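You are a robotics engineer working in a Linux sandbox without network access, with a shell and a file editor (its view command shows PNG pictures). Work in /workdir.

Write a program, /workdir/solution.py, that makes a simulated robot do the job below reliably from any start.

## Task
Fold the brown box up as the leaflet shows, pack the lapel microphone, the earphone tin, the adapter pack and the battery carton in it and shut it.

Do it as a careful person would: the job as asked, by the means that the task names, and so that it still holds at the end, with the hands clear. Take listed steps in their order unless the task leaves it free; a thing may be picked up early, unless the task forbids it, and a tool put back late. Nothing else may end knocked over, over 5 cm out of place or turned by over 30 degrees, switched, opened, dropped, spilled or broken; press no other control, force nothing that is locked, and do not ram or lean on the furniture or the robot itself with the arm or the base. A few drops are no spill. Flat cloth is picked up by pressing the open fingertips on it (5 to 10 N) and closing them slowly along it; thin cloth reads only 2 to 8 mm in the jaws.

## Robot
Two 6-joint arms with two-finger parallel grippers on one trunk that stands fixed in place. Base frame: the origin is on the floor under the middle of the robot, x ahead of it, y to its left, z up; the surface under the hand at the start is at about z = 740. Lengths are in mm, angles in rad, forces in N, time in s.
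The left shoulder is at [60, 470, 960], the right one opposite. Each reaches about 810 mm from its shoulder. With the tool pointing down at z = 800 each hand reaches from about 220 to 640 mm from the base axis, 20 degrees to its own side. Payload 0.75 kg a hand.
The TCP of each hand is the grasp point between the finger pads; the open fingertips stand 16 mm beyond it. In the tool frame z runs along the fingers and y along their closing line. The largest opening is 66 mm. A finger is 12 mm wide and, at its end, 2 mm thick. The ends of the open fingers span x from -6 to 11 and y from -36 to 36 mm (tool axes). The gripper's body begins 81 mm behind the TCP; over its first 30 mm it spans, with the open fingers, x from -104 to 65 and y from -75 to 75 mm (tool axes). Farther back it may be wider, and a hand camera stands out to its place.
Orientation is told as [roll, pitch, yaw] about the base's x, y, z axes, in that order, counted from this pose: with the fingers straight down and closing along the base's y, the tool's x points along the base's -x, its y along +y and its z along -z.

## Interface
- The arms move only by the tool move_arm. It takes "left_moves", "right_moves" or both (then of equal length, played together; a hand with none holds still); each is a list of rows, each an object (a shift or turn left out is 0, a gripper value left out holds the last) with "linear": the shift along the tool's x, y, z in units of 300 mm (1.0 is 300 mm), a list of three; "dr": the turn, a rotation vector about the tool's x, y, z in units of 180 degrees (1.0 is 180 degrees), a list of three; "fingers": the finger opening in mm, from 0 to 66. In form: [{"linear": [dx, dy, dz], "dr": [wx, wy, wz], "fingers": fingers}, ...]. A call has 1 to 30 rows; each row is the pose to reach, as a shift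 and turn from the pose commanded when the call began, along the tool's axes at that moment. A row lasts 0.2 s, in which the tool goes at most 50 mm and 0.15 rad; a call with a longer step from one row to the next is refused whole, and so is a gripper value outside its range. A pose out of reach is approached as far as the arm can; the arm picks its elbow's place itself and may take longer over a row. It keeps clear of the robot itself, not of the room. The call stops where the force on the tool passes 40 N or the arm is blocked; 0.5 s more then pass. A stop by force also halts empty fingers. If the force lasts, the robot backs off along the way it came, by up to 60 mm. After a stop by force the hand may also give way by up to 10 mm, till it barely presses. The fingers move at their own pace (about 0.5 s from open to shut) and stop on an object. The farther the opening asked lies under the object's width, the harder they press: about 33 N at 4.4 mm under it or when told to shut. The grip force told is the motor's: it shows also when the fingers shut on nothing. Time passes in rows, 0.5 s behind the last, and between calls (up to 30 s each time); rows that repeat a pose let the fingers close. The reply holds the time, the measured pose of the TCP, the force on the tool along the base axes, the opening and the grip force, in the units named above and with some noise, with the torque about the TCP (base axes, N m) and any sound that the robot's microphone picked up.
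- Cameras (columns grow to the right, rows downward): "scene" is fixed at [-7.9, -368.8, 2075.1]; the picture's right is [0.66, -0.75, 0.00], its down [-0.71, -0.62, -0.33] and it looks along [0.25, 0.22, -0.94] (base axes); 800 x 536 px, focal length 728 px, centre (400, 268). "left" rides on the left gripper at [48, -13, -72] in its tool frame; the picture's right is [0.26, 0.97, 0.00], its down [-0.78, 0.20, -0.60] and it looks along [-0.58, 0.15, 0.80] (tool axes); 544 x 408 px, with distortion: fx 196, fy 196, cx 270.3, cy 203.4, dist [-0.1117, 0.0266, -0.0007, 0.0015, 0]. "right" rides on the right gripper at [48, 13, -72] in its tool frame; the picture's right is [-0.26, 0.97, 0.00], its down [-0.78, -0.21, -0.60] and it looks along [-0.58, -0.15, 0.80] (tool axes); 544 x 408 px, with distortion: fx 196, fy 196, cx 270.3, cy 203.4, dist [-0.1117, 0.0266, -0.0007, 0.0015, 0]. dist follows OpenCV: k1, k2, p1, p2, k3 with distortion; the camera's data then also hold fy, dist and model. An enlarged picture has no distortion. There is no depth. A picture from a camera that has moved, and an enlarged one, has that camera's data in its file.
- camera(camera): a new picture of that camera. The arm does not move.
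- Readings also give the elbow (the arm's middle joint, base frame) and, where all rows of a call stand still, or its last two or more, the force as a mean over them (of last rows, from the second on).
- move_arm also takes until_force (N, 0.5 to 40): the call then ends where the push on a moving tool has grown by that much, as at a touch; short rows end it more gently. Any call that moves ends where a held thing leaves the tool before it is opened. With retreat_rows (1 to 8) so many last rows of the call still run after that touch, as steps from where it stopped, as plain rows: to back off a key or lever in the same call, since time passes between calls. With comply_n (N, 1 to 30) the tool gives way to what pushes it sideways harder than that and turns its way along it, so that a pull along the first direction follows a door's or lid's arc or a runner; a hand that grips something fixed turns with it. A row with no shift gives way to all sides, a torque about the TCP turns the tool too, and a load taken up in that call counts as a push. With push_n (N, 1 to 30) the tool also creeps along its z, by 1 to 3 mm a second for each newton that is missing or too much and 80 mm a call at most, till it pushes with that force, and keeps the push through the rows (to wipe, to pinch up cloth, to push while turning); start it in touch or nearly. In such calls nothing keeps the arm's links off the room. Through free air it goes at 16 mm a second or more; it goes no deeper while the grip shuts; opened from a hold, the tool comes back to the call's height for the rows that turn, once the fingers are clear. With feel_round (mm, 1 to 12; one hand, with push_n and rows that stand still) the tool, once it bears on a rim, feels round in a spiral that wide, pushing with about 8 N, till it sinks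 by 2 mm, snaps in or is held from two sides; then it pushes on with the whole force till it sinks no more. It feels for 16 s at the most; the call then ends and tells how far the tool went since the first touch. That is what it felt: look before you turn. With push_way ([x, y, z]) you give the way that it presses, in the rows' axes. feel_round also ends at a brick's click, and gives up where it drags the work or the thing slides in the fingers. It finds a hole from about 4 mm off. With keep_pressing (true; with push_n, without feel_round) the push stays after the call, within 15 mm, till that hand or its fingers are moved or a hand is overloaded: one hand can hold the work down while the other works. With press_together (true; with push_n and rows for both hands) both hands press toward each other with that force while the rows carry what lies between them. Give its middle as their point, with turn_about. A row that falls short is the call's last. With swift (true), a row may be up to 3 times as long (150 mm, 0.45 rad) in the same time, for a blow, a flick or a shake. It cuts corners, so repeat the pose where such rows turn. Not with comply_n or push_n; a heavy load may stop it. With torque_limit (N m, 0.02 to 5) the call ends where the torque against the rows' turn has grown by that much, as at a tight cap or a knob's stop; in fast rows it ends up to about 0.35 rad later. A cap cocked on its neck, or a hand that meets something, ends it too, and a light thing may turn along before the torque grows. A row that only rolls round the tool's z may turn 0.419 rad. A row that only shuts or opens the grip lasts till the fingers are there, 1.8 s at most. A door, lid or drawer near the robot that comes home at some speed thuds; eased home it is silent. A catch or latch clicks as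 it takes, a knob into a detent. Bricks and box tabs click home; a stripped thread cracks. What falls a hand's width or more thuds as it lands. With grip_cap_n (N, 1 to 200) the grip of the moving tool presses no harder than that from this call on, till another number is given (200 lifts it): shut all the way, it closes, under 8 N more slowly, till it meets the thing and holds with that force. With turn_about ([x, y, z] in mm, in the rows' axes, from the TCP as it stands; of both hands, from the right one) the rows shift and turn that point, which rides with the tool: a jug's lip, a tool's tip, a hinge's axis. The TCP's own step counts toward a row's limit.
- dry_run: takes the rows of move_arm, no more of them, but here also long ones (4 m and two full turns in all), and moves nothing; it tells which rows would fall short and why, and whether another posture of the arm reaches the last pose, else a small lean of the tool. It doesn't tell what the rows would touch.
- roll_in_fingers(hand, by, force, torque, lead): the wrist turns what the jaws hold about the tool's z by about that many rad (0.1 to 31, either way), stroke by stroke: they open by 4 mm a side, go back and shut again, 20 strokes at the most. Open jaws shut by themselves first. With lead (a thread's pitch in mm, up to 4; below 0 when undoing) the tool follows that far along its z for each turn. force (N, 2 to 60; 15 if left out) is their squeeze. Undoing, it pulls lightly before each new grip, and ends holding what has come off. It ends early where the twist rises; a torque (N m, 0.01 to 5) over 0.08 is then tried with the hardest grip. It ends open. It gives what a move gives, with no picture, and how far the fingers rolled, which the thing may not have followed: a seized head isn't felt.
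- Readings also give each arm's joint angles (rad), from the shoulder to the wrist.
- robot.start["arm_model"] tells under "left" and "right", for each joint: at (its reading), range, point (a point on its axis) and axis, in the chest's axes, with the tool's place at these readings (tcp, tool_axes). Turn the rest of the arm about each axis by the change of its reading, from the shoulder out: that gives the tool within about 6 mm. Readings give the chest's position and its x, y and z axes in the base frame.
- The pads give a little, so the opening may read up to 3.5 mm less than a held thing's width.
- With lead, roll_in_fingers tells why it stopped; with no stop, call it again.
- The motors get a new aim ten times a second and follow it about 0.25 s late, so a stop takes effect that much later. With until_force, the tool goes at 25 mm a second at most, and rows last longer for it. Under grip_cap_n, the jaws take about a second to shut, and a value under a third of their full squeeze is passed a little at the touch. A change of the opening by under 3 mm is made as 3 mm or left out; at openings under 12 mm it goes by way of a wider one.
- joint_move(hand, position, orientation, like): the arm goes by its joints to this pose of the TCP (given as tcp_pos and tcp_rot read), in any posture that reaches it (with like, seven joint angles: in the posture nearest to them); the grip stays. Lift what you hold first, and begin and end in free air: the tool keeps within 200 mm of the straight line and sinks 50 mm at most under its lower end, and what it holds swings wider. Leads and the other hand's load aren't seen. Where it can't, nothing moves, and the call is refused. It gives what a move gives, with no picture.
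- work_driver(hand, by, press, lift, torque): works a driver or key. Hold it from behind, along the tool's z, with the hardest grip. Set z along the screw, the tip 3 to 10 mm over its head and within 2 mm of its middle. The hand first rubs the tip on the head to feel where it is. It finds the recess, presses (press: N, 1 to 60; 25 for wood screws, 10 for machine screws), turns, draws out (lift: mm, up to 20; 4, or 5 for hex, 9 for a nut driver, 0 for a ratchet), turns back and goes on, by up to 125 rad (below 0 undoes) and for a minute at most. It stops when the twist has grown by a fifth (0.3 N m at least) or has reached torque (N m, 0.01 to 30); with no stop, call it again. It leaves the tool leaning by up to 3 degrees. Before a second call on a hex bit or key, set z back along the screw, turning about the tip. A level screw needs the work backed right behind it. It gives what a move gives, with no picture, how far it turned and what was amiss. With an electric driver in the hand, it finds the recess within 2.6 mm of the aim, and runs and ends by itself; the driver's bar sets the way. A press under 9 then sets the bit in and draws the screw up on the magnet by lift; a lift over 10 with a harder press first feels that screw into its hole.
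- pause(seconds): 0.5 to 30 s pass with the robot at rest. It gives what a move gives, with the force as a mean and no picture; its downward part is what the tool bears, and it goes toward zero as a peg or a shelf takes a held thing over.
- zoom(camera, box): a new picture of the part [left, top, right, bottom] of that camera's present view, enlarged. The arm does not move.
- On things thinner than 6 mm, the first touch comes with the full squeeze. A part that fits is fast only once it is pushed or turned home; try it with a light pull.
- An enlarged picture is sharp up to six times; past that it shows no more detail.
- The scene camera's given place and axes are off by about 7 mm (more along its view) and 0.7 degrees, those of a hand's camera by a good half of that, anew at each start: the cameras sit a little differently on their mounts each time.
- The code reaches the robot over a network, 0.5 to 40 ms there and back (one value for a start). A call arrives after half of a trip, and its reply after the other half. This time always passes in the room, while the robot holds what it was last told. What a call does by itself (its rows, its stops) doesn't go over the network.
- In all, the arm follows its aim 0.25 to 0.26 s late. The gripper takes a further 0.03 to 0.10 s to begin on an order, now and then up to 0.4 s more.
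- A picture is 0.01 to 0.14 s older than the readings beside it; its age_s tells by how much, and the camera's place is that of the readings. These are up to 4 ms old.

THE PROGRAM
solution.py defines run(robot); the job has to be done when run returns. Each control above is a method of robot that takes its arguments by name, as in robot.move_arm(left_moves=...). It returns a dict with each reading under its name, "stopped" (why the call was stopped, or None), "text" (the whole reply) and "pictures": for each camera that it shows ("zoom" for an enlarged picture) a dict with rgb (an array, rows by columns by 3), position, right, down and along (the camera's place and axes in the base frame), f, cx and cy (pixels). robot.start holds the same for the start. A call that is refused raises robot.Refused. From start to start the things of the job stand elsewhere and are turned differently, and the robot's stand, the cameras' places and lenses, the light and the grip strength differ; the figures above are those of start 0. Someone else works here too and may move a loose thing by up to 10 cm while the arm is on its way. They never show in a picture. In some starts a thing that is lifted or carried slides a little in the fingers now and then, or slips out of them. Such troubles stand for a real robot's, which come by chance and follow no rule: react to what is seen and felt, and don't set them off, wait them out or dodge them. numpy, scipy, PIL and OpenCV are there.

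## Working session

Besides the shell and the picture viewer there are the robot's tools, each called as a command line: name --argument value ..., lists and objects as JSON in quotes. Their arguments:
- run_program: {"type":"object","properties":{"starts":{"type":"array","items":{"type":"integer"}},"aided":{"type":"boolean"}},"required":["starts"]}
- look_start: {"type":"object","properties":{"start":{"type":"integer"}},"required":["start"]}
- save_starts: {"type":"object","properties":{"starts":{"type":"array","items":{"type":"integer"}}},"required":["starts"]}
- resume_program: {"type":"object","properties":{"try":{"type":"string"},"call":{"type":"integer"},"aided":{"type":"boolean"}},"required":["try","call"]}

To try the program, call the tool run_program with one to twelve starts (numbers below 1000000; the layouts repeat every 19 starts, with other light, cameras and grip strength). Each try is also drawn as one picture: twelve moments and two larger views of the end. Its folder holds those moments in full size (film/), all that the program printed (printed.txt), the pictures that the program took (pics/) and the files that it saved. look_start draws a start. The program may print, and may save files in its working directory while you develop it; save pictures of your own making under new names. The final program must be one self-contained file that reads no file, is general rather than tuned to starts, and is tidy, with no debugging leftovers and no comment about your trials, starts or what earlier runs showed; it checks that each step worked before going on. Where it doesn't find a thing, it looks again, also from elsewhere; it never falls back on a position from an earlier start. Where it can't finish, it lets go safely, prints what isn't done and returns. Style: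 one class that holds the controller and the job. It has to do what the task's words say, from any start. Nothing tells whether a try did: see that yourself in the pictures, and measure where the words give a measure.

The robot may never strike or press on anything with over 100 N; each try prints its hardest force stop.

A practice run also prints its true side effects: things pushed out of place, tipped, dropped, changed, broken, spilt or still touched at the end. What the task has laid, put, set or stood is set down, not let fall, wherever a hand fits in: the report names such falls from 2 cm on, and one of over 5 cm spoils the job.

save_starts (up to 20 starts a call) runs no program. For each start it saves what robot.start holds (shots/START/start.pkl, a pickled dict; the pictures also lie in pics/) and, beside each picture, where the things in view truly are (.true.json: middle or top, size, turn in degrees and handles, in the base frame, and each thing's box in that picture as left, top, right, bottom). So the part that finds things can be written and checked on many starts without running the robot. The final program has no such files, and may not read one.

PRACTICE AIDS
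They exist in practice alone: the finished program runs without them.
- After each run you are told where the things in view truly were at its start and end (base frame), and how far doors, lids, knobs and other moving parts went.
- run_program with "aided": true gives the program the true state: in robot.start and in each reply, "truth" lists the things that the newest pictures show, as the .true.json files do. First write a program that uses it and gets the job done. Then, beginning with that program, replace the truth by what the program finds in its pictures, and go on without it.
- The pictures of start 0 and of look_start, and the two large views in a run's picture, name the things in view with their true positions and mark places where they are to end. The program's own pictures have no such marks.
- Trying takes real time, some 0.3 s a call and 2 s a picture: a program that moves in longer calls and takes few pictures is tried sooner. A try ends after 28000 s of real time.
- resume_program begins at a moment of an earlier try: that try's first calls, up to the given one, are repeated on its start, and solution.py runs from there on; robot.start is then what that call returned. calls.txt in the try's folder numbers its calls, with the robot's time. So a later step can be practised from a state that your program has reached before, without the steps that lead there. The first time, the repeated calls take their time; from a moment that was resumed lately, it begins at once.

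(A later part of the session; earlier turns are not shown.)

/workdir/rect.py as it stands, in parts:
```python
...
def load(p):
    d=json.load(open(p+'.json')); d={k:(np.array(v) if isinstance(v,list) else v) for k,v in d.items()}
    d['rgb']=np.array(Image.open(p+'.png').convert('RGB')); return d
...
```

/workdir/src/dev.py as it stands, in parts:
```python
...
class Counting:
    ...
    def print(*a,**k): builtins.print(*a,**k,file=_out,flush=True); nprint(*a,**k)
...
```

```bash
cd /workdir && cat src/d_fold.py src/dev.py mk.sh mock.py srch.py last.sh notes.sh e13.py
```

```text
    # -------- holding the blank

    def crease(self, panel, along=0.0):
        """A crease's frame in the room, as the panel it hangs on stands now."""
        return self.box @ folded(self.angle)[PANELS[panel][0]] @ crease_of(panel) @ shift([0, along, 0])

    def easiest(self, hand, plan, choices):
        """The first choice for which the arm goes comfortably through all the plan's poses."""
        margins = []
        for choice in choices:
            margins.append(min(ease(hand, T) for T in plan(choice)))
            if margins[-1] >= 0:
                break
        print("  easiest", hand, choices[int(np.argmax(margins))], np.round(max(margins), 1))
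        return choices[int(np.argmax(margins))]

    def on_card(self, x, y, lean, heading, roll=0, z=CARD):
        """Pose with the lowest corner of the shut fingertips at a place of the box frame."""
        R = aim(lean, heading, heading + roll)
        return self.box @ pose(R, [x, y, z]) @ shift([HALF_TIP, 2, 0] * np.clip(10 * R[2], -1, 1))

    def press(self, force, **tips):
        """Sets shut fingertips down on the card and presses it on the table."""
        self.swing(fingers={h: 0 for h in tips}, **{h: shift([0, 0, 110]) @ T for h, T in tips.items()})
        self.glide(**{h: shift([0, 0, 10]) @ T for h, T in tips.items()})
        self.glide(speed=25, **tips)
        self.lean_on(**{h: [0, 0, -force] for h in tips})

    def hold(self, hand, *place, force=12):
        """One hand holds the box down while the other works."""
        self.press(force, **{hand: self.on_card(*place)})
        self.holder = hand

    def let_go(self, *hands, rise=110):
        self.holder = None
        self.lean_on(**{h: [0, 0, 0] for h in hands})
        self.glide(**{h: shift([0, 0, rise]) @ self.target(h) for h in hands})

    def park(self, *hands):
        self.swing(**{h: PARKED[h] for h in hands or HANDS})

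    def slide_blank(self, goal):
        """Slides the flat blank to a pose with a hand on each end."""
        tips = {"left": self.on_card(0, 250, 12, -35), "right": self.on_card(-40, -10, 29, 85, 180)}
        self.press(8, **tips)
        motion = goal @ inv(self.box)
        drag = {h: 2.5 * unit((motion @ T - T)[:3, 3] + 1e-6) + [0, 0, -8] for h, T in tips.items()}
        self.lean_on(**drag)
        self.glide(speed=40, **{h: motion @ T for h, T in tips.items()})
        self.let_go(*HANDS)
        self.box = goal

    # -------- folding

    def jaws(self, frame, side, tilt, skew):
        """Tool axes with the jaws across a crease: `side` (1 or -1) says which finger is the outer
        one, `tilt` leans the fingers toward the free edge and `skew` along the crease (degrees)."""
        upright = np.column_stack([[0, side, 0], [side, 0, 0], [0, 0, -1]])
        return frame[:3, :3] @ ry(-np.radians(tilt)) @ rx(np.radians(skew)) @ upright

    def finger_at(self, frame, side, tilt, skew, out, up, offset):
        """Pose with the lower corner of a fingertip, `offset` mm outward of the jaws' middle, at a
        place across a crease."""
        R = self.jaws(frame, side, tilt, skew)
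        return pose(R, carry(frame, [out, 0, up])) @ shift([np.sign(R[2, 0]) * HALF_TIP * min(abs(skew) / 3, 1), -side * offset, 0])

    def astride(self, frame, side, skew, inner, outer):
        """Pose and opening with the inner and the outer fingertip at places (out, up) across a crease."""
        out, up = np.subtract(outer, inner)
        opening = np.hypot(out, up)
        return self.finger_at(frame, side, np.degrees(np.arctan2(up, out)), skew, *inner, -opening / 2), opening

    def prise(self, hand, frame, width, upto=36, back=12.5):
        """Raises a flat panel: one fingertip presses behind the crease, the other grips the panel's
        edge, and the hand rolls over the first."""
        def rolled(angle, style):
            side, first, last = style
            a = np.radians(angle)
            edge = (width * np.cos(a), width * np.sin(a) - CARD / 2 + 0.3) if angle else (66 - back, -CARD / 2 + 0.3)
            return self.astride(frame, side, first + (last - first) * angle / upto, (-back, CARD / 2), edge)[0]

        skews = range(-40, 41, 10)
        styles = sorted(((side, a, b) for side in (1, -1) for a in skews for b in skews),
                        key=lambda k: 2 * abs(k[1]) + abs(k[1] - k[2]) + 8 * self.turned_in(hand, rolled(0, (k[0], 0, 0))))
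        style = self.easiest(hand, lambda k: [shift([0, 0, 70]) @ rolled(0, k)] + [rolled(a, k) for a in np.linspace(0, upto, 6)], styles)
        start = rolled(0, style)
        self.swing(fingers={hand: 66}, **{hand: shift([0, 0, 70]) @ start})
        for _ in range(3):
            self.glide(fingers={hand: 66}, **{hand: [shift([0, 0, 50]) @ start, shift([0, 0, 9]) @ start]})
            self.glide(speed=15, **{hand: shift([0, 0, 3]) @ start})
            self.settle(hand)
            self.glide(speed=15, **{hand: start})
            self.lean_on(**{hand: [0, 0, -17]})
            self.grip(hand, 0, grip_cap_n=12)
            self.note(hand, "shut", frame)
            self.glide(speed=40, **{hand: [rolled(a, style) for a in np.linspace(1, upto, 8)]})
            self.note(hand, upto, frame)
            self.wait(7)
            opening = self.reply[hand + "_gripper_width"]
            self.send({hand: [self.wanted[hand]] * 2}, {hand: min(opening + 7, 66)}, {hand: [[0, 0, -5], [0, 0, 0]]}, grip_cap_n=200)
            self.note(hand, "open", frame)
            self.glide(**{hand: shift([0, 0, 80]) @ self.target(hand)})
            if opening > width / 2:
                return

    def turned_in(self, hand, tip):
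        """How much a hand's small camera faces away from its own shoulder, from -1 to 1."""
        return tip[:3, 0] @ unit(tip[:3, 3] - SHOULDER[hand])

    def standing(self, panel, angles):
        """A panel's frame in the room (as its crease's, but turned with it) if some folds were at these angles."""
        return self.box @ folded({**self.angle, **angles})[panel] @ crease_of(panel)

    def behind(self, panel, angles, R, finger, out, along):
        """Where the tip of a finger (1 or -1) is when it lies `out` and `along` from a panel's
        crease and the finger touches the panel's outside; R holds the tool's axes."""
        frame = self.standing(panel, angles)
        points = (FINGER * [1, finger, 1]) @ R.T @ frame[:3, :3] + [out, along, 0]
        corners = carry(inv(crease_of(panel)), [(x, y, 0) for x, y in PANELS[panel][3]])
        over = (points[:, 0] <= corners[:, 0].max()) & (points[:, 1] >= corners[:, 1].min()) & (points[:, 1] <= corners[:, 1].max())
        return carry(frame, [out, along, -CARD / 2 - points[over, 2].max(initial=0)])

    def wait(self, seconds):
        self.take(self.robot.pause(seconds=seconds))

    def under(self, crease, panel, angles, R, finger, overlap):
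        """Where the tip of a finger (1 or -1) is when it touches a raised panel from outside,
        `overlap` mm from the free edge; R holds the tool's axes."""
        root, _, edge = face = carry(inv(crease) @ self.standing(panel, angles), [[f * width_of(panel), 0, -CARD / 2] for f in (0, 0.5, 1)])
        points = (FINGER * [1, finger, 1]) @ R.T @ crease[:3, :3]
        low = max(edge[2] - overlap * (1 if edge[0] > root[0] else unit(edge - root)[2]), 1.0)
        up = low - points[:, 2].min()
        points = points[up + points[:, 2] < max(edge[2], low) + 1.5]
        return carry(crease, [(np.interp(up + points[:, 2], face[:, 2], face[:, 0]) - points[:, 0]).max(), 0, up])

    def hook(self, hand, crease, panel, stages, styles, seconds, force=11):
        """Gets the outer fingertip under a raised panel's edge, takes the panel through stages of
        fold angles, holds it at the last and lets it come back."""
        gap = carry(inv(crease) @ self.standing(panel, stages[0]), [width_of(panel), 0, -CARD / 2])[2]

        def hooked(stage, style):
            side, first, skew = style
            R = self.jaws(crease, side, np.interp(sum(stage.values()), [30, 90], [first, -15]), skew)
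            overlap = np.interp(sum(stage.values()), [30, 65], [min(gap - 1, 16), 16])
            return pose(R, self.under(crease, panel, stage, R, side, overlap)) @ shift([0, -33 * side, 0])

        def path(style):
            poses = [hooked(stage, style) for stage in stages]
            beside = shift(9 * crease[:3, 0]) @ poses[0]
            bite = [shift(-d * crease[:3, 0]) @ T for d, T in zip((2, 2.5, 2), poses)]
            return [shift([0, 0, 80]) @ beside, beside] + bite + poses[3:]

        above, beside, *poses = path(self.easiest(hand, path, styles))
        self.swing(fingers={hand: 66}, **{hand: above})
        self.glide(**{hand: shift([0, 0, 5]) @ beside})
        self.glide(speed=15, **{hand: beside})
        self.settle(hand, tries=2)
        self.note(hand, "beside", crease)
        self.frame = crease
        self.follow(hand, poses)
        self.insist(hand, force, 2.0, 5)
        self.wait(seconds)
        self.note(hand, "held", crease)
        back = [T for T, stage in zip(poses, stages) if sum(stage.values()) > 0.45 * sum(stages[-1].values())][::-1]
        self.glide(speed=60, push={hand: [0, 0, 0]}, **{hand: back + [shift(8 * crease[:3, 0]) @ back[-1]]})
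        self.note(hand, "back", crease)
        self.glide(**{hand: shift([0, 0, 80]) @ self.target(hand)})

    def fold_side(self, end, upto=152):
        """Takes a prised side well over, so that it comes back to just short of upright."""
        panel, s = end + " side", ENDS[end]
        start = self.angle[panel]
        stages = [{panel: a} for a in (start, start + 10, *np.arange(upto, start + 18, -16)[::-1])]
        self.hook("left", self.crease(panel, 66 * s), panel, stages,
                  [(s, tilt, -s * skew) for tilt in (-24, -18, -12, -6, 0) for skew in (10, 20, 30, 40)], 8, 22)
        self.angle[panel] = 90.0

    def fold_over(self, hand, panel, along, upto):
        """Takes a prised panel well over with the outer finger while the inner one pins the card behind its crease."""
        crease, width, start = self.crease(panel, along), width_of(panel), self.angle[panel]
        back, gap = 60 - width * np.cos(np.radians(start)), width * np.sin(np.radians(start)) - CARD / 2

        def gripping(angle, style):
            """The hand's pose and opening."""
            side, skew = style
            overlap, tilt = np.interp(angle, [start, 75, 110], [gap - 1, 0.85 * (gap - 1), 16]), 0
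            for _ in range(5):
                R = self.jaws(crease, side, tilt, skew)
                out, _, up = carry(inv(crease), self.under(crease, panel, {panel: angle}, R, side, overlap))
                up -= HALF_TIP * abs(R[2, 0])
                behind = max(back, 1.6 * (up - CARD / 2) - out, 22 - out)
                tilt = np.degrees(np.arctan2(up - CARD / 2, out + behind))
            T, opening = self.astride(crease, side, skew, (-behind, CARD / 2), (out, up))
            return T, opening - np.interp(angle, [90, 115], [6, 0])

        angles = [start, start + 6, *np.arange(upto, start + 12, -12)[::-1]]
        style = self.easiest(hand, lambda k: [gripping(a, k)[0] for a in angles], self.either_way(hand, crease, (0, 10, -10, 20, -20, 30, -30)))
        poses, openings = zip(*[gripping(a, style) for a in angles])
        first = self.astride(crease, *style, (-back, CARD / 2), (66 - back, CARD / 2))[0]
        self.swing(fingers={hand: 66}, **{hand: shift([0, 0, 70]) @ first})
        self.glide(**{hand: shift([0, 0, 4]) @ first})
        self.settle(hand)
        self.glide(speed=15, **{hand: first})
        self.lean_on(**{hand: [0, 0, -15]})
        self.grip(hand, openings[0], grip_cap_n=10)
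        self.note(hand, "down", crease)
        for a, T, opening in zip(angles, poses, openings):
            self.glide(40, {hand: [opening]}, {hand: [0, 0, np.interp(a, [100, 125], [-15, -8])]}, **{hand: T})
            self.note(hand, f"{a:.0f} {opening:.0f}", crease)
        self.grip(hand, openings[-1], grip_cap_n=200)
        self.insist(hand, 20, 2.0)
        self.wait(8)
        self.note(hand, "held", crease)
        self.glide(speed=40, fingers={hand: 66}, push={hand: [0, 0, 0]}, **{hand: [shift([0, 0, 25]) @ poses[-1], shift([0, 0, 70]) @ first]})
        self.note(hand, "off", crease)

    def fold_ear(self, end, which, upto=146):
        """Sweeps an ear in with the outer fingertip, then takes it on with the inner one and
        squeezes it toward its side."""
        panel, side, hand = f"{end} {which} ear", end + " side", "right" if which == "front" else "left"
        wall, start, outer = self.standing(side, {}), self.angle[panel], ENDS[end] * -MIRROR[hand]
        along = -7 * np.sign(self.crease(panel)[2, 1])
        outward, away = self.crease(side)[:3, 0], self.crease(panel)[:3, 0]

        def sweeping(angle, style):
            R = self.jaws(self.crease(side), outer, *style)
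            return pose(R, self.behind(panel, {panel: angle}, R, outer, 40, along)) @ shift([0, -33 * outer, 0])

        def squeezing(angle, style):
            """The hand's pose and opening."""
            R = self.jaws(self.crease(side), outer, *style)
            inner = self.behind(panel, {panel: angle}, R, -outer, 40, along)
            to_wall = (inner - self.behind(side, {}, R, outer, 22, 0)) @ wall[:3, 2] / -(outer * R[:, 1] @ wall[:3, 2])
            opening = np.clip(to_wall + np.interp(angle, [100, 125], [14, 0]), 0, 66)
            return pose(R, inner) @ shift([0, outer * opening / 2, 0]), opening

        styles = [(tilt, -outer * skew) for tilt in (0, 6, 12, 18, 24, 30) for skew in (28, 34, 40)]
        first = self.easiest(hand, lambda k: [shift([0, 0, 70] + 16 * outward) @ sweeping(start, k), sweeping(45, k), sweeping(100, k)], styles)
        second = self.easiest(hand, lambda k: [squeezing(a, k)[0] for a in (35, 90, upto)], styles)
        beside = shift(16 * outward) @ sweeping(start, first)
        self.swing(fingers={hand: 66}, **{hand: shift([0, 0, 70]) @ beside})
        self.glide(**{hand: beside})
        self.settle(hand)
        self.note(hand, "behind")
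        self.glide(speed=40, **{hand: [sweeping(a, first) for a in np.linspace(start, 50, 5)]})
        self.note(hand, "50")
        self.glide(speed=40, **{hand: [sweeping(a, first) for a in np.linspace(60, 100, 5)]})
        self.note(hand, "swept")
        again, opening = squeezing(35, second)
        self.glide(**{hand: [shift(35 * away) @ sweeping(60, first)]})
        self.glide(fingers={hand: opening}, **{hand: [shift(25 * away) @ again, again]})
        self.note(hand, "again")
        poses, openings = zip(*[squeezing(a, second) for a in np.linspace(40, upto, 12)])
        self.glide(speed=40, fingers={hand: openings}, **{hand: list(poses)})
        self.note(hand, f"squeezed {openings[-1]:.1f}")
        self.wait(10)
        self.note(hand, "held")
        poses, openings = zip(*[squeezing(a, second) for a in np.linspace(upto - 12, 65, 6)])
< truncated lines 259-363 >
...:OWNER[0].command[h].copy() for h in HANDS},{k:v for k,v in r.items() if k not in('text','pictures')}))
            return r
        return call
def save(b, tag, quiet=False):
    d={k:v for k,v in b.__dict__.items() if k!='robot'}; d['reply']={k:v for k,v in b.reply.items() if k!='pictures'}
    d['KNOWN']=dict(KNOWN); d.pop('note',None)
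    pickle.dump((b.robot.n,d),open(f'state_{b.robot.n}.pkl','wb')); quiet or print('== saved',tag,'call',b.robot.n,'t',b.reply['t'])
def begin(robot, state=None):
    if state is None: OWNER.append(BoxPacker(Counting(robot))); return OWNER[0]
    n,d=pickle.load(open('/workdir/runs/'+state,'rb')); b=BoxPacker.__new__(BoxPacker); b.holder=b.frame=None; b.trim={h:np.zeros(3) for h in HANDS}; b.push={h:np.zeros(3) for h in HANDS}; b.angle={p:0.0 for p in PANELS if p!='floor'}; KNOWN.update(d.pop('KNOWN',{})); b.__dict__.update(d); b.robot=Counting(robot,n); OWNER.append(b); return b
def angles(r):
    return {short(t['name']):t['now'] for t in r.get('truth',[]) if 'now' in t and abs(t['now'])>0.5}
def boxtruth(r):
    return [(t['centre'],t['yaw'],t['tilt']) for t in r.get('truth',[]) if t['name']=='brown box']
def show(b,h,tag=''):
    T=inv(b.box)@b.tip(h); W=inv(b.box)@b.target(h)
    print(tag,h[0],'tip',T[:3,3].round(1),'err',(T[:3,3]-W[:3,3]).round(1),'F',b.reply[h+'_wrist_force'],angles(b.robot.last),boxtruth(b.robot.last))
def snap(b,tag,p=(0,0,20),w=420):
    pic=b.look_down(carry(b.box,p),w); Image.fromarray(pic['rgb']).save(f's_{b.robot.n:03d}_{tag}.png'); print('  snap',b.robot.n,tag,angles(b.robot.last),boxtruth(b.robot.last))
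def hsnap(b,h,tag):
    pic,q=b.look(h); Image.fromarray(pic['rgb']).save(f's_{b.robot.n:03d}_{tag}.png'); print('  hsnap',b.robot.n,tag,angles(b.robot.last))

PIV={'left side':(-96.5,0),'left back ear':(-121.9,88.3),'back wall':(0,91.6),'left front ear':(-121.9,-88.3),'front wall':(0,-91.6),'left lid wing':(-92,227.3),'right lid wing':(92,227.3),'wall top':(0,-140.5),'lid':(0,140.5),'inner wall':(0,-147.4),'right side':(96.5,0),'right front ear':(121.9,-88.3),'right back ear':(121.9,88.3),'lid flap':(0,314)}
def true_box(r):
    T={t['name']:t for t in r['truth']}; A=[(0,0)]; Q=[T['brown box']['centre'][:2]]
    for k,v in PIV.items():
        t=T.get('brown box '+k)
        if t and abs(t['pivot'][2]-741.5)<1.6 and abs(np.hypot(*np.subtract(t['pivot'][:2],Q[0]))-np.hypot(*v))<2: A.append(v); Q.append(t['pivot'][:2])
    A=np.array(A,float); Q=np.array(Q,float); a=A-A.mean(0); q=Q-Q.mean(0)
    th=np.arctan2((a[:,0]*q[:,1]-a[:,1]*q[:,0]).sum(),(a*q).sum()) if len(A)>2 else np.radians(T['brown box']['yaw'])
    return pose(rz(th),np.r_[Q.mean(0)-rz(th)[:2,:2]@A.mean(0),TABLE])

def short(n): return n[10:].replace('left','near').replace('right','far').replace('lid wing','wing').replace('lid flap','flap')
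def live(b): return bool(getattr(b.robot,'last',{}).get('truth')) and any(t['name']=='brown box' for t in b.robot.last['truth'])
def true_angles(r): return {short(t['name']):t['now'] for t in r.get('truth',[]) if 'now' in t and t['name'].startswith('brown box')}
def note(b,h,tag,frame=None):
    if not getattr(b.robot,'last',{}).get('truth'): return
    B=b.C@true_box(b.robot.last) if live(b) else b.box
    F=B if frame is None else B@inv(b.box)@frame; w=b.reply[h+'_gripper_width']; T=inv(F)@b.tip(h); e=(inv(F)@b.tip(h)-inv(F)@b.target(h))[:3,3]
    D=inv(b.box)@B; a={k:v for k,v in KNOWN.items() if abs(v-SHOWN.get(k,b.angle[k]))>0.9}; SHOWN.update(a); tilt=[t['tilt'] for t in b.robot.last['truth'] if t['name']=='brown box']
    tips=sorted([carry(T,[0,s*w/2,0]).round().astype(int).tolist() for s in ((1,-1) if w>4 else (0,))])
    nprint(f"  [{b.robot.n}] {h[0]} {tag}",*tips,'e',e.round().astype(int),'w%.0f g%.0f'%(w,b.reply[h+'_grip_force']),a,'box',D[:2,3].round().astype(int),round(np.degrees(yaw_of(D)),1),*([f'tilt {tilt[0]}'] if tilt and tilt[0] else []),*[l for l in b.reply['text'].split('\n') if 'sound' in l.lower() or 'click' in l.lower()])
BoxPacker.sounds=''; BoxPacker.carrying=False; BoxPacker.note=note; BoxPacker.frame=None
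import builtins, sys
if os.getcwd()!='/workdir':
    _out=open('out.txt','w')
    _notes=open('notes.txt','w')
    def nprint(*a,**k): builtins.print(*a,**k,file=_notes,flush=True)
    def print(*a,**k): builtins.print(*a,**k,file=_out,flush=True); nprint(*a,**k)
else: nprint=print
def true_see(b,tag='',centre=(0,60,20),width=760):
    if isinstance(b.robot._r,tuple(globals().get('MOCKS',()))): return
    r=b.robot.camera(camera='scene'); A=KNOWN; B=true_box(r)
    pic=b.look_down(carry(b.box,centre),width)
    if not hasattr(b,'C'): b.C=b.box@inv(B)
    before=(b.box.copy(),dict(b.angle))
    b.box=b.C@B; b.angle.update(A)
    pickle.dump(dict(pic=pic,camera=b.scene_camera,box=b.box,angle=dict(b.angle),seen=list(A),before=before,tips={h:b.tip(h) for h in HANDS}),open(f'v_{b.robot.n:03d}_{tag}.pkl','wb')); Image.fromarray(pic['rgb']).save(f's_{b.robot.n:03d}_{tag}.png')
    print('SEE',b.robot.n,tag,b.box[:2,3].round(),round(np.degrees(yaw_of(b.box)),1),{k:v for k,v in b.angle.items() if abs(v)>0.6})
    save(b,tag,quiet=True)
BoxPacker.see=true_see

def sync(b):
    """truth instead of a look, without moving the hands"""
    if live(b): b.box=b.C@true_box(b.robot.last); b.angle.update(KNOWN); print('SYNC',b.robot.n,b.box[:2,3].round(),round(np.degrees(yaw_of(b.box)),1),{k:v for k,v in b.angle.items() if abs(v)>0.9 and ('wing' in k or k in ('flap','lid','back wall') or b.angle['front wall']<85)})

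def stop_note(b):
    r=b.reply; why=r['stopped'] or [l for l in r['text'].split('\n') if 'reach' in l]
    if 'left the tool' in str(why): nprint('  slip',b.robot.n); return
    print('STOP',b.robot.n,str(why)[:170],*[(h,np.degrees(b.read_joints(h)).round().astype(int).tolist(),r[h+'_wrist_force'],carry(inv(b.box),b.tip(h)[:3,3]).round().tolist()) for h in HANDS])
BoxPacker.stop_note=stop_note
#!/bin/bash
cd /workdir; cat src/[a-c]_*.py $(ls src/d_*.py src/e_*.py 2>/dev/null) src/dev.py $1 > solution.py; cat src/[a-c]_*.py $(ls src/d_*.py src/e_*.py 2>/dev/null) src/dev.py > lib.py; python3 -m py_compile solution.py
"""offline kinematic stand-in: checks reach, wrist margin and clearances of a script"""
from lib import *
import lib
from scipy.spatial import ConvexHull
import itertools
def boxv(x,y,z): return np.array(list(itertools.product(x,y,z)),float)
def hand_parts(w,hand):
    P={}
    for s in (1,-1):
        v=np.vstack([boxv((-3,8.4),(0,2),(16,)),boxv((-19,24),(5.5,25.5),(-37,)),boxv((-24,29),(7,28),(-53,)),boxv((-17,22),(7,28),(-75,))])
        P['f%+d'%s]=(v+[0,w/2,0])*[1,s,1]
    P['rail']=boxv((-22,22),(-76,76),(-99,-74)); P['body']=boxv((-28,28),(-30,30),(-200,-99))
    P['d405']=np.vstack([boxv((-104,),(-25,25),(-128,-103)),boxv((-62,),(-25,25),(-146,-118)),boxv((-25,),(-12,12),(-125,-88))])
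    c=13*MIRROR[hand]; P['cam']=np.vstack([boxv((38,65),(c-12,c+12),(-93,-68)),boxv((20,),(c-4,c+4),(-95,-88))])
    return P
def dense(v,step=7):
    H=ConvexHull(v); out=[v]
    for s in H.simplices:
        a,b,c=v[s]; n=int(max(np.linalg.norm(b-a),np.linalg.norm(c-a),np.linalg.norm(c-b))/step)+1
        out.append([a+(b-a)*i/n+(c-a)*j/n for i in range(n+1) for j in range(n+1-i)])
    p=np.vstack(out); return p[np.unique((p/(step*0.6)).round(),axis=0,return_index=True)[1]]
_c={}
def cached(w,hand):
    k=(round(w),hand)
    if k not in _c: _c[k]={n:(v,np.unique(ConvexHull(v).equations.round(5),axis=0),np.vstack([v,dense(v)])) for n,v in hand_parts(k[0],hand).items()}
    return _c[k]
def hand_gap(Tl,wl,Tr,wr):
    best=(1e9,); D=inv(Tl)@Tr
    for n,(v,E,_) in cached(wl,'left').items():
        for m,(_,_,p) in cached(wr,'right').items():
            best=min(best,((carry(D,p)@E[:,:3].T+E[:,3]).max(1).min(),n,m))
    return best
def panel_solids(A):
    F=folded({p:A.get(p,0) for p in PANELS}); return {n:carry(F[n],[(x,y,z) for x,y in PANELS[n][3] for z in (0,2.8)]) for n in PANELS}
_d={}
def flat_dense(n):
    if n not in _d: _d[n]=dense(np.array([(x,y,z) for x,y in PANELS[n][3] for z in (0,2.8)],float),5)
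    return _d[n]
def panel_gaps(A,T,w,hand,lim=6,skip=()):
    """T: TCP pose in the box frame"""
    out={}
    for n,F in folded({p:A.get(p,0) for p in PANELS}).items():
        p=carry(inv(T)@F,flat_dense(n)); p=p[(abs(p-[0,0,-90])<[125,95,125]).all(1)]
        if not len(p): continue
        for m,(_,E,_) in cached(w,hand).items():
            if m in skip: continue
            d=(p@E[:,:3].T+E[:,3]).max(1).min()
            if d<lim: out[n+'/'+m]=round(float(d),1)
    return out
def render(A,hands,view=(200,35),size=(420,330),scale=0.85,centre=(0,20,60),title=''):
    az,el=np.radians(view); d=-np.array([np.cos(el)*np.cos(az),np.cos(el)*np.sin(az),np.sin(el)]); r=unit(np.cross(d,[0,0,1])); dn=np.cross(d,r)
    W,H=size; im=np.full((H,W,3),235,np.uint8); zb=np.full((H,W),1e9)
    S=[(v,(200,150,90)) for v in panel_solids(A).values()]
    for h,(T,w) in hands.items(): S+=[(carry(T,v),(90,110,190) if h=='left' else (190,80,80)) for v in hand_parts(w,h).values()]
    for v,col in S:
        Hh=ConvexHull(v); q=(v-centre)@np.c_[r,dn,d]; q[:,:2]=q[:,:2]*scale+[W/2,H/2]
        for s,e in zip(Hh.simplices,Hh.equations):
            if e[:3]@d>-1e-3: continue
            m=np.zeros((H,W),np.uint8); cv2.fillConvexPoly(m,np.round(q[s,:2]*16).astype(np.int32),1,shift=4); ii,jj=np.nonzero(m)
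            co=np.linalg.lstsq(np.c_[q[s,:2],np.ones(3)],q[s,2],rcond=None)[0]; z=np.clip(co[0]*jj+co[1]*ii+co[2],q[s,2].min(),q[s,2].max()); k=z<zb[ii,jj]
            zb[ii[k],jj[k]]=z[k]; im[ii[k],jj[k]]=np.array(col)*(0.55+0.45*abs(e[:3]@unit([0.3,0.5,0.8])))
    cv2.putText(im,title,(4,14),0,0.45,(0,0,0)); return im
class Mock:
    Refused=Exception
    def __init__(s,b):
        s.b=b; s.cmd={h:b.command[h].copy() for h in HANDS}; s.w={h:b.reply[h+'_gripper_width'] for h in HANDS}; s.start=b.reply; s.trace=[]; s.k=0
    def move_arm(s,left_moves=None,right_moves=None,**kw):
        M={h:m for h,m in (('left',left_moves),('right',right_moves)) if m}; c0=dict(s.cmd); s.k+=1
        for i in range(len(next(iter(M.values())))):
            for h,m in M.items():
                s.cmd[h]=c0[h]@pose(rotmat(np.array(m[i]['dr'])*np.pi),np.array(m[i]['linear'])*300); s.w[h]=m[i].get('fingers',s.w[h])
            s.trace.append((s.k,dict(s.cmd),dict(s.w),dict(s.b.angle),s.b.box.copy()))
        r={'stopped':None,'text':'','t':0}
        for h in HANDS:
            q=inverse(h,s.cmd[h]); r[h+'_joint angles']=np.insert(q,2,0); r[h+'_gripper_width']=s.w[h]; r[h+'_wrist_force']=[0,0,0]; r[h+'_tcp_pos']=s.cmd[h][:3,3]; r[h+'_tcp_rot']=Rotation.from_matrix(s.cmd[h][:3,:3]@DOWN).as_euler('xyz')
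        return r
    def pause(s,seconds): return s.b.reply
    def report(s):
        W={}
        def low(k,v,info):
            if k not in W or v<W[k][0]: W[k]=(round(float(v),1),info)
        for k,cmd,w,A,B in s.trace:
            T={}
            for h in HANDS:
                q=inverse(h,cmd[h]); T[h]=forward(h,q+s.b.zero[h]); low(h+' q5',np.degrees(q[4]),k); low(h+' lim',np.degrees(min((q-JOINT_LOW).min(),(JOINT_HIGH-q).min())),k); low(h+' elbow',np.degrees(q[2])-11.3,k)
                for n,(v,_,_) in cached(w[h],h).items():
                    p=carry(T[h],v)
                    if n[0]!='f': low(h+' table',p[:,2].min()-TABLE,(k,n))
                    low(h+' stand',np.maximum(p[:,0]-180,p[:,2]-835).min(),(k,n))
            for h in HANDS:
                if np.linalg.norm(T[h][:3,3]-B[:3,3])<420:
                    for key,g in panel_gaps(A,inv(B)@T[h],w[h],h,lim=8,skip=('f+1','f-1')).items(): low(h[0]+' '+key,g,k)
            if apart(T['left'],T['right'])[0]<350: g=hand_gap(T['left'],w['left'],T['right'],w['right']); low('hands',g[0],(k,)+g[1:])
        print('MOCK',{k:v for k,v in W.items() if v[0]<20})
if __name__=='__main__':
    import sys
    ns={}; src=open(sys.argv[1]).read(); ns.update(vars(lib)); keep={}
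    def mbegin(robot,state=None):
        n,d=pickle.load(open('/workdir/runs/'+state,'rb')); b=BoxPacker.__new__(BoxPacker); b.holder=None; b.trim={h:np.zeros(3) for h in HANDS}; b.push={h:np.zeros(3) for h in HANDS}; b.angle={p:0.0 for p in PANELS if p!='floor'}; b.__dict__.update(d)
        for h in HANDS: b.command[h]=forward(h,b.wanted[h])
        lib.lag=lambda *a:0; lib.JOINT_STIFFNESS[:]=1e12; BoxPacker.firmer=lambda *a:np.zeros(3); keep['m']=Mock(b); b.robot=Counting(keep['m'],n); print('RESUME',state.split('/')[0],n); return b
    lib.MOCKS=(Mock,)
    nop=lambda *a,**k:None
    ns.update(begin=mbegin,sync=nop,snap=nop,hsnap=nop,save=nop,show=nop); exec(src,ns)
    try: ns['run'](None)
    finally: keep['m'].report()
"""search holder places for an op: srch(state, op, hand, candidates)"""
from mock import *
import io, contextlib
def mk(state,box=None,angle=None):
    n,d=pickle.load(open('/workdir/runs/'+state,'rb')); b=BoxPacker.__new__(BoxPacker); b.holder=None; d.pop('KNOWN',0); b.__dict__.update(d)
    if box is not None: b.box=box
    if angle is not None: b.angle={p:float(angle.get(p,0)) for p in PANELS if p!='floor'}
    for h in HANDS: b.command[h]=forward(h,b.wanted[h])
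    lib.lag=lambda *a:0; lib.JOINT_STIFFNESS[:]=1e12; BoxPacker.firmer=lambda *a:np.zeros(3); m=Mock(b); b.robot=Counting(m,n); lib.MOCKS=(Mock,); return b,m
def trace(b,m,op,worker,every=2):
    k=len(m.trace)
    with contextlib.redirect_stdout(io.StringIO()) as f: op(b)
    out=[]
    for _,cmd,w,A,B in m.trace[k::every]:
        T=forward(worker,inverse(worker,cmd[worker])+b.zero[worker])
        if T[2,3]<TABLE+140 and not (out and apart(out[-1][0],T)[0]<6): out.append((T,w[worker]))
    return out,f.getvalue()
def score(b,holder,place,tr,angles):
    T=b.on_card(*place); e=min(ease(holder,T),ease(holder,shift([0,0,110])@T)); T=T@inv(TIP)
    if e<-3: return -99,e,0
    g=min((hand_gap(T,0,W,w) if holder=='left' else hand_gap(W,w,T,0))[0] for W,w in tr)
    p=min([min(list(panel_gaps(A,inv(b.box)@shift([0,0,9])@T,0,holder,lim=30).items()) and [v for k,v in panel_gaps(A,inv(b.box)@T,0,holder,lim=30).items() if not(k.split('/')[0] in('floor','front wall') and k[-2:] in('+1','-1'))] or [30]) for A in angles])
    return round(g),round(e),round(p)
#!/bin/bash
cd /workdir; d=$(ls -d runs/* | tail -1); echo $d; grep -v easiest $d/out.txt | cut -c1-${1:-230}
#!/bin/bash
# notes.sh from to [run] : notes of calls in a range
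cd /workdir; d=${3:+runs/$3*}; d=${d:-$(ls -d runs/* | tail -1)}
awk -v a=$1 -v b=$2 '{ if (match($0,/^  \[[0-9]+\]/)) n=substr($0,4,RLENGTH-4)+0; else if ($1=="SEE") n=$2+0; if (n>=a && n<=b) print }' $d/notes.txt | sed 's/  */ /g; s/, /,/g; s/\[ /[/g; s/{} //; s/'"'"'//g' | cut -c1-220
def run(robot):
    b=begin(robot,'039_start14/state_307.pkl')
    for panel,along in (('near wing',-15),('flap',0),('far wing',15)):
        b.prise('left',b.crease(panel,along),width_of(panel),upto=42,back=18); b.angle[panel]=20; sync(b)
        b.fold_over('left',panel,along,152); b.angle[panel]=90; sync(b)
    b.park(); b.see('wings')
```

```bash
cd /workdir && sed -n 255,349p src/d_fold.py; sed -n 1,16p src/dev.py
```

```text
        self.note(hand, f"squeezed {openings[-1]:.1f}")
        self.wait(10)
        self.note(hand, "held")
        poses, openings = zip(*[squeezing(a, second) for a in np.linspace(upto - 12, 65, 6)])
        self.glide(speed=60, fingers={hand: openings}, **{hand: list(poses)})
        self.note(hand, "back")
        self.glide(**{hand: shift([0, 0, 70]) @ self.target(hand)})
        self.angle[panel] = 86.0

    def either_way(self, hand, frame, skews):
        """Ways to set the jaws across a crease, first those with the small camera toward the shoulder."""
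        sides = sorted((1, -1), key=lambda side: self.turned_in(hand, pose(self.jaws(frame, side, 0, 0), frame[:3, 3])))
        return [(side, skew) for skew in skews for side in sides]

    def raise_front_wall(self):
        """Takes the front wall up against the ears by its raised edge, then pushes on close above
        the wall top, so that the crease under that gives and not the one over it."""
        hand, crease = "right", self.crease("front wall", -40)
        rest = np.array([self.angle[p] for p in FRONT])
        rising = [(rest + [a, b, b], out) for a, b, out in
                  [(0, 0, 40), (3, 2, 38), (10, 4, 35), (22, 6, 31), (42, 6, 22), (66, 6, 13), (90, 6, 9)]]
        bending = [((90, top, 22), 9) for top in (20, 40, 60, 80)]

        def pushing(stage, out, style):
            side, tilt, skew = style
            R = self.jaws(crease, side, tilt, skew)
            tip = self.behind("inner wall", dict(zip(FRONT, stage)), R, side, out, -40)
            return pose(R, np.maximum(tip, [-np.inf, -np.inf, TABLE + 1 + HALF_TIP * abs(R[2, 0])])) @ shift([0, -33 * side, 0])

        styles = [(side, tilt, skew) for tilt in (-40, -34) for side, skew in self.either_way(hand, crease, (0, 10, -10, 20))]
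        style = self.easiest(hand, lambda k: [pushing(*stage, k) for stage in rising + bending], styles)
        poses = [pushing(*stage, style) for stage in rising + bending]
        beside = shift(14 * crease[:3, 0]) @ poses[0]
        self.swing(fingers={hand: 66}, **{hand: shift([0, 0, 60]) @ beside})
        self.glide(**{hand: shift([0, 0, 5]) @ beside})
        self.glide(speed=15, **{hand: beside})
        self.settle(hand, tries=2)
        self.frame = crease
        self.note(hand, "beside", crease)
        self.follow(hand, poses[:len(rising)])
        self.follow(hand, poses[len(rising):], limit=24)
        self.insist(hand, 24, 2.0)
        self.wait(6)
        self.note(hand, "held", crease)
        self.glide(speed=60, push={hand: [0, 0, 0]}, **{hand: [shift([0, 0, 15] + 15 * crease[:3, 0]) @ poses[-1], shift([0, 0, 25] + 70 * crease[:3, 0]) @ poses[-1]]})
        self.note(hand, "back", crease)
        self.angle.update(zip(FRONT, (51, 43, 13)))

    def roll_front_wall(self):
        """One fingertip rolls the inner wall over the ears while the other backs the front wall;
        then the two take a low hold and squeeze the tabs over their slots."""
        hand, crease = "right", self.crease("front wall", -50)

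        def outside(panel, angles, out):
            return carry(inv(crease) @ self.standing(panel, angles), [out, 0, -CARD / 2])[::2]

        def rolling(front, top, inner, style):
            """The hand's pose and opening."""
            side, skew = style
            angles, curl = dict(zip(FRONT, (front, top, inner))), top + inner
            if curl >= 90 and front > 70:
                return self.astride(crease, side, skew, outside("inner wall", angles, np.interp(curl, [90, 180], [35, 31])),
                                    outside("front wall", angles, np.interp(curl, [90, 180], [30, 18])))
            R = self.jaws(crease, side, -38, skew)
            return pose(R, self.behind("inner wall", angles, R, -side, 33, -50)) @ shift([0, side * 25, 0]), 50

        rest = np.array([self.angle[p] for p in FRONT])
        stages = [rest] + [np.maximum(rest, stage) for stage in ROLL if sum(stage) > rest.sum() + 8]
        style = self.easiest(hand, lambda k: [rolling(*stage, k)[0] for stage in stages], self.either_way(hand, crease, (10, 5, 0, 15, -10, 20, -20)))
        poses, openings = zip(*[rolling(*stage, style) for stage in stages])
        beside = shift(12 * crease[:3, 0]) @ poses[0]
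        self.swing(fingers={hand: openings[0]}, **{hand: shift(20 * crease[:3, 0] + [0, 0, 40]) @ beside})
        self.glide(**{hand: beside})
        self.note(hand, "before", crease)
        self.frame = crease
        self.follow(hand, poses, openings)
        low, openings = zip(*[self.astride(crease, style[0], 18, (-w, 4), (1.4, 4)) for w in (27, 20, 14, 8)])
        self.glide(speed=30, fingers={hand: 28}, push={hand: [0, 0, 0]}, **{hand: shift([0, 0, 18]) @ low[0]})
        self.follow(hand, [low[0]])
        self.follow(hand, low[1:], openings[1:])
        self.grip(hand, 0)
        self.note(hand, "shut", crease)
        for lift in (4, 8, 11):
            if self.reply[hand + "_gripper_width"] > 9.5:
                self.glide(speed=15, **{hand: shift([0, 0, lift]) @ low[-1]})
                self.note(hand, f"up {lift}", crease)
        for tilt in (0, 6, 12):
            if "click" not in self.sounds:
                self.glide(speed=15, **{hand: shift([0, 0, -2]) @ self.finger_at(crease, style[0], tilt, 18, -3.3, 4, 0)})
                self.note(hand, f"down {tilt}", crease)
        self.wait(5)
        self.note(hand, "held", crease)
        self.grip(hand, 50)
        self.note(hand, "open", crease)
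        self.glide(push={hand: [0, 0, 0]}, **{hand: shift([0, 0, 90]) @ low[-1]})

import pickle, os
from PIL import Image
np.set_printoptions(precision=2, suppress=True, linewidth=220)
LOG=[]; OWNER=[]; KNOWN={}; SHOWN={}
class Counting:
    def __init__(s, robot, n=0): s._r=robot; s.n=n; s.start=robot.start; s.Refused=robot.Refused
    def __getattr__(s, name):
        f=getattr(s._r,name)
        def call(**kw):
            s.n+=1; r=f(**kw); s.last=r; KNOWN.update(true_angles(r))
            for l in r.get('text','').split('\n'):
                if any(w in l.lower() for w in ('sound','click','thud','heard','crack')): print('SOUND',s.n,l,[k for k in r if 'sound' in k or 'hear' in k])
            if name=='move_arm' and OWNER: LOG.append((s.n,{h:OWNER[0].command[h].copy() for h in HANDS},{k:v for k,v in r.items() if k not in('text','pictures')}))
            return r
        return call
```

```bash
cd /workdir && tail -40 runs/029_start14/solution.py; ls runs/039_start14 runs/039_start14/pics | head -60; ls start0 start0/pics; ls tmp | head -80
```

```text
    tips=sorted([carry(T,[0,s*w/2,0]).round().astype(int).tolist() for s in ((1,-1) if w>4 else (0,))])
    nprint(f"  [{b.robot.n}] {h[0]} {tag}",*tips,'e',e.round().astype(int),'w%.0f g%.0f'%(w,b.reply[h+'_grip_force']),a,'box',D[:2,3].round().astype(int),round(np.degrees(yaw_of(D)),1),*([f'tilt {tilt[0]}'] if tilt and tilt[0] else []),*[l for l in b.reply['text'].split('\n') if 'sound' in l.lower() or 'click' in l.lower()])
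BoxPacker.note=note; BoxPacker.frame=None
import builtins, sys
if os.getcwd()!='/workdir':
    _out=open('out.txt','w')
    _notes=open('notes.txt','w')
    def nprint(*a,**k): builtins.print(*a,**k,file=_notes,flush=True)
    def print(*a,**k): builtins.print(*a,**k,file=_out,flush=True); nprint(*a,**k)
else: nprint=print
def true_see(b,tag='',centre=(0,60,20),width=760):
    if isinstance(b.robot._r,tuple(globals().get('MOCKS',()))): return
    r=b.robot.camera(camera='scene'); A=KNOWN; B=true_box(r)
    pic=b.look_down(carry(b.box,centre),width)
    if not hasattr(b,'C'): b.C=b.box@inv(B)
    before=(b.box.copy(),dict(b.angle))
    b.box=b.C@B; b.angle.update(A)
    pickle.dump(dict(pic=pic,camera=b.scene_camera,box=b.box,angle=dict(b.angle),seen=list(A),before=before,tips={h:b.tip(h) for h in HANDS}),open(f'v_{b.robot.n:03d}_{tag}.pkl','wb')); Image.fromarray(pic['rgb']).save(f's_{b.robot.n:03d}_{tag}.png')
    print('SEE',b.robot.n,tag,b.box[:2,3].round(),round(np.degrees(yaw_of(b.box)),1),{k:v for k,v in b.angle.items() if abs(v)>0.6})
    save(b,tag,quiet=True)
BoxPacker.see=true_see

def sync(b):
    """truth instead of a look, without moving the hands"""
    if live(b): b.box=b.C@true_box(b.robot.last); b.angle.update(KNOWN); print('SYNC',b.robot.n,b.box[:2,3].round(),round(np.degrees(yaw_of(b.box)),1),{k:v for k,v in b.angle.items() if abs(v)>0.9})
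def run(robot):
    b=begin(robot,'013_start14/state_slid.pkl'); b.park(); b.see('slid')
    b.hold('left',0,48,35,-82)
    b.prise('right',b.crease('wall top',0),52.8,upto=32,back=8); b.angle.update({'inner wall':6,'wall top':3}); b.let_go('left'); b.park(); b.see('p1')
    b.hold('right',0,-115,35,82)
    for end,s in ENDS.items():
        b.prise('left',b.crease(end+' side',66*s),49.1,upto=40); b.angle[end+' side']=16
    b.let_go('right'); b.park(); b.see('p2')
    b.hold('right',0,-48,35,82)
    for end,s in ENDS.items(): b.fold_side(end)
    b.let_go('right'); b.park(); b.see('sides')
    for which,holder,spot in (('front','left',(0,48,35,-82)),('back','right',(0,-48,35,82))):
        b.hold(holder,*spot)
        for end in ENDS: b.fold_ear(end,which)
        b.let_go(holder); b.park(); b.see(which)
runs/039_start14:
calls.txt
film
film.png
notes.txt
out.txt
pics
printed.txt
s_307_B.png
solution.py
state_307.pkl
v_307_B.pkl

runs/039_start14/pics:
347_zoom.json
347_zoom.png
357_scene.json
357_scene.png
358_zoom.json
358_zoom.png
start0:
pics

start0/pics:
000_left.json
000_left.png
000_right.json
000_right.png
000_scene.json
000_scene.png
a.png
b.png
sheet0.png
sheet12.png
sheet18.png
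sheet6.png
t.py
```

View /workdir/runs/039_start14/s_307_B.png

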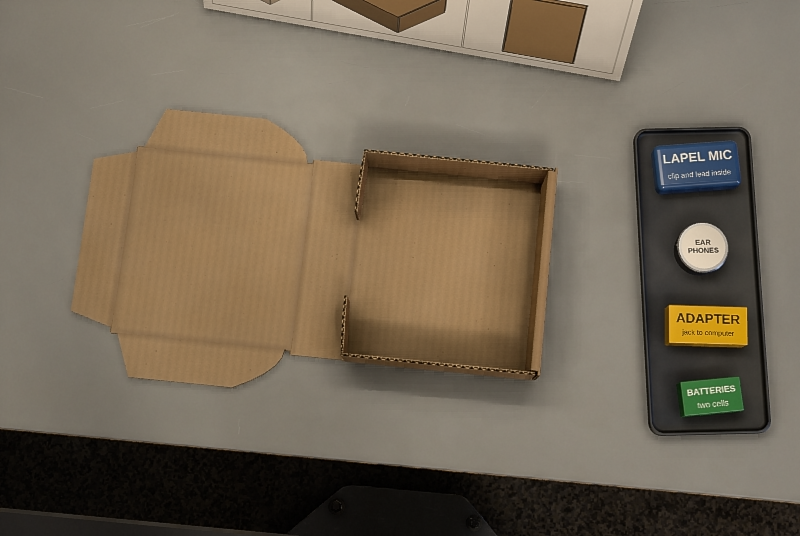

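View /workdir/start0/pics/000_scene.png

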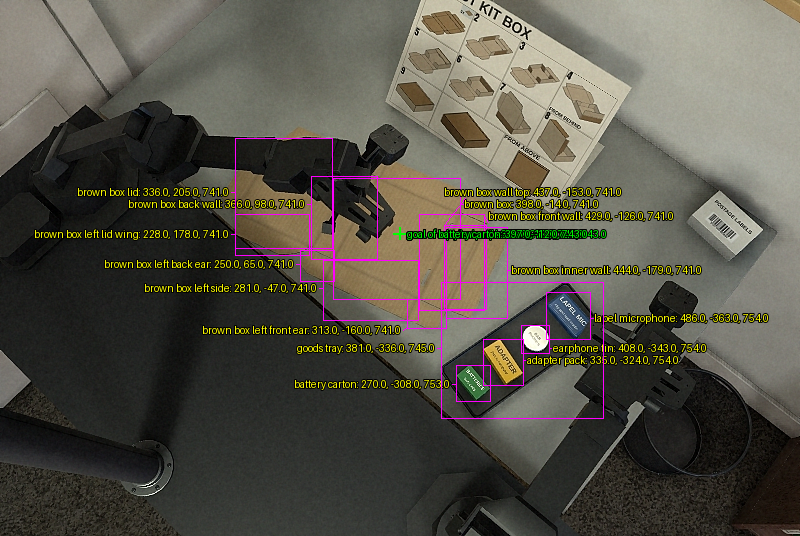

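```bash
cd /workdir && python3 -c "
import json
d=json.load(open('shots/14/pics/000_scene.true.json'))
for t in (d if isinstance(d,list) else d.get('things',d)): print({k:v for k,v in t.items() if k!='box'})
" | cut -c1-330; cat an12.py; ls pics | head -30
```

```text
{'name': 'brown box', 'centre': [427.0, 28.0, 741.0], 'size': [193.0, 183.0, 3.0], 'yaw': -6.0, 'tilt': 0, 'foot_top_z': [740.0, 743.0]}
{'name': 'lapel microphone', 'centre': [560.0, -266.0, 754.0], 'size': [82.0, 46.0, 21.0], 'yaw': -80.0, 'tilt': 0, 'foot_top_z': [744.0, 765.0]}
{'name': 'brown box inside', 'top': [427.0, 30.0, 743.0], 'size': [166.0, 146.0], 'yaw': -6.0}
{'name': 'earphone tin', 'centre': [480.0, -276.0, 754.0], 'size': [49.0, 49.0, 20.0], 'yaw': -83.0, 'tilt': 0, 'foot_top_z': [744.0, 764.0]}
{'name': 'adapter pack', 'centre': [405.0, -284.0, 754.0], 'size': [74.0, 36.0, 20.0], 'yaw': -86.0, 'tilt': 0, 'foot_top_z': [744.0, 764.0]}
{'name': 'battery carton', 'centre': [339.0, -292.0, 753.0], 'size': [56.0, 32.0, 18.0], 'yaw': -79.0, 'tilt': 0, 'foot_top_z': [744.0, 762.0]}
{'name': 'goods tray', 'centre': [453.0, -279.0, 745.0], 'size': [115.0, 300.0, 10.0], 'yaw': -83.0, 'tilt': 0, 'foot_top_z': [740.0, 750.0]}
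{'name': 'brown box left side', 'centre': [307.0, 42.0, 741.0], 'moves': 'turns', 'axis': [0.11, 0.99, 0.0], 'pivot': [331.0, 39.0, 741.0], 'now': 0.0, 'shut_open': [90.0, 0.0]}
{'name': 'brown box left front ear', 'centre': [294.0, -75.0, 741.0], 'handles': [[301.0, -99.0, 741.0]], 'moves': 'turns', 'axis': [-0.99, 0.11, 0.0], 'pivot': [296.0, -46.0, 741.0], 'now': -0.0, 'shut_open': [90.0, 0.0]}
{'name': 'brown box front wall', 'centre': [414.0, -87.0, 741.0], 'moves': 'turns', 'axis': [-0.99, 0.11, 0.0], 'pivot': [417.0, -63.0, 741.0], 'now': -0.0, 'shut_open': [90.0, 0.0]}
{'name': 'brown box inner wall', 'centre': [408.0, -142.0, 741.0], 'handles': [[406.0, -158.0, 741.0]], 'moves': 'turns', 'axis': [-0.99, 0.11, 0.0], 'pivot': [411.0, -118.0, 741.0], 'now': 0.0, 'shut_open': [90.0, 0.0]}
{'name': 'brown box wall top', 'centre': [411.0, -115.0, 741.0], 'moves': 'turns', 'axis': [-0.99, 0.11, 0.0], 'pivot': [411.0, -112.0, 741.0], 'now': -0.0, 'shut_open': [90.0, 0.0]}
{'name': 'brown box left back ear', 'centre': [320.0, 157.0, 741.0], 'handles': [[332.0, 177.0, 741.0]], 'moves': 'turns', 'axis': [0.99, -0.11, 0.0], 'pivot': [316.0, 130.0, 741.0], 'now': 0.0, 'shut_open': [90.0, 0.0]}
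{'name': 'brown box back wall', 'centre': [440.0, 144.0, 741.0], 'moves': 'turns', 'axis': [0.99, -0.11, 0.0], 'pivot': [438.0, 119.0, 741.0], 'now': -0.0, 'shut_open': [90.0, 0.0]}
{'name': 'brown box right side', 'centre': [548.0, 14.0, 741.0], 'moves': 'turns', 'axis': [-0.11, -0.99, 0.0], 'pivot': [523.0, 17.0, 741.0], 'now': 0.0, 'shut_open': [90.0, 0.0]}
{'name': 'brown box right front ear', 'centre': [534.0, -102.0, 741.0], 'handles': [[527.0, -124.0, 741.0]], 'moves': 'turns', 'axis': [-0.99, 0.11, 0.0], 'pivot': [538.0, -73.0, 741.0], 'now': -0.0, 'shut_open': [90.0, 0.0]}
from srch import *
import sys
A={'near side':90,'far side':90,'front wall':90,'wall top':80,'inner wall':99,'near front ear':90,'far front ear':90,'near back ear':87,'far back ear':87}
def fold(b,hand,panel,along,styles,upto=152):
    start=20; b.angle[panel]=start
    stages = [{panel: a} for a in (start, start + 10, *np.arange(upto, start + 18, -16)[::-1])]
    b.hook(hand, b.crease(panel, along), panel, stages, styles, 8, 22); b.angle[panel]=0
for panel,hand,ys in (('far wing','left',(205,245,282)),('near wing','left',(282,)),('near wing','right',(200,))):
  s=ENDS[panel.split()[0]]; holder=[h for h in HANDS if h!=hand][0]
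  for y in ys:
    b,m=mk('037_start14/state_296.pkl',pose(rz(0),[430,-60,740]),A); b.park(); c=b.crease(panel,(y-227)*s)
    styles=[(side,tilt,skew) for tilt in (-24,-18,-12) for side,skew in b.either_way(hand,c,[k*s*MIRROR[hand] for k in (10,20,30,40)])]
    try: tr,txt=trace(b,m,lambda b:fold(b,hand,panel,(y-227)*s,styles),hand,3)
    except GiveUp as e: print(panel,hand,y,e); continue
    tr=tr[::2]; res=[]
    for x in (0,-40*s,-75*s):
     for yy in ((160,185,210) if holder=='right' else (220,260,300)):
      for lean,head in (((38,82),(44,75),(46,65)) if holder=='right' else ((10,-60),(25,-90),(25,-120))):
       for roll in (0,180,90,-90):
        if ease(holder,b.on_card(x,yy,lean,head,roll))<-2: continue
        g,e,p=score(b,holder,(x,yy,lean,head,roll),tr,[A])
        T=inv(b.box)@b.on_card(x,yy,lean,head,roll)@inv(TIP); p=min([v for k,v in panel_gaps(A,T,0,holder,lim=30).items() if k.split('/')[0] not in('lid','back wall','near wing','far wing','flap') or k[-1]!='1'] or [30])
        if g>5 and p>4: res.append((abs(yy-y),-min(g,20),(x,yy,lean,head,roll),g,e,p))
    print(panel,hand,y,txt.strip(),[r[2:] for r in sorted(res)[:7]])
```

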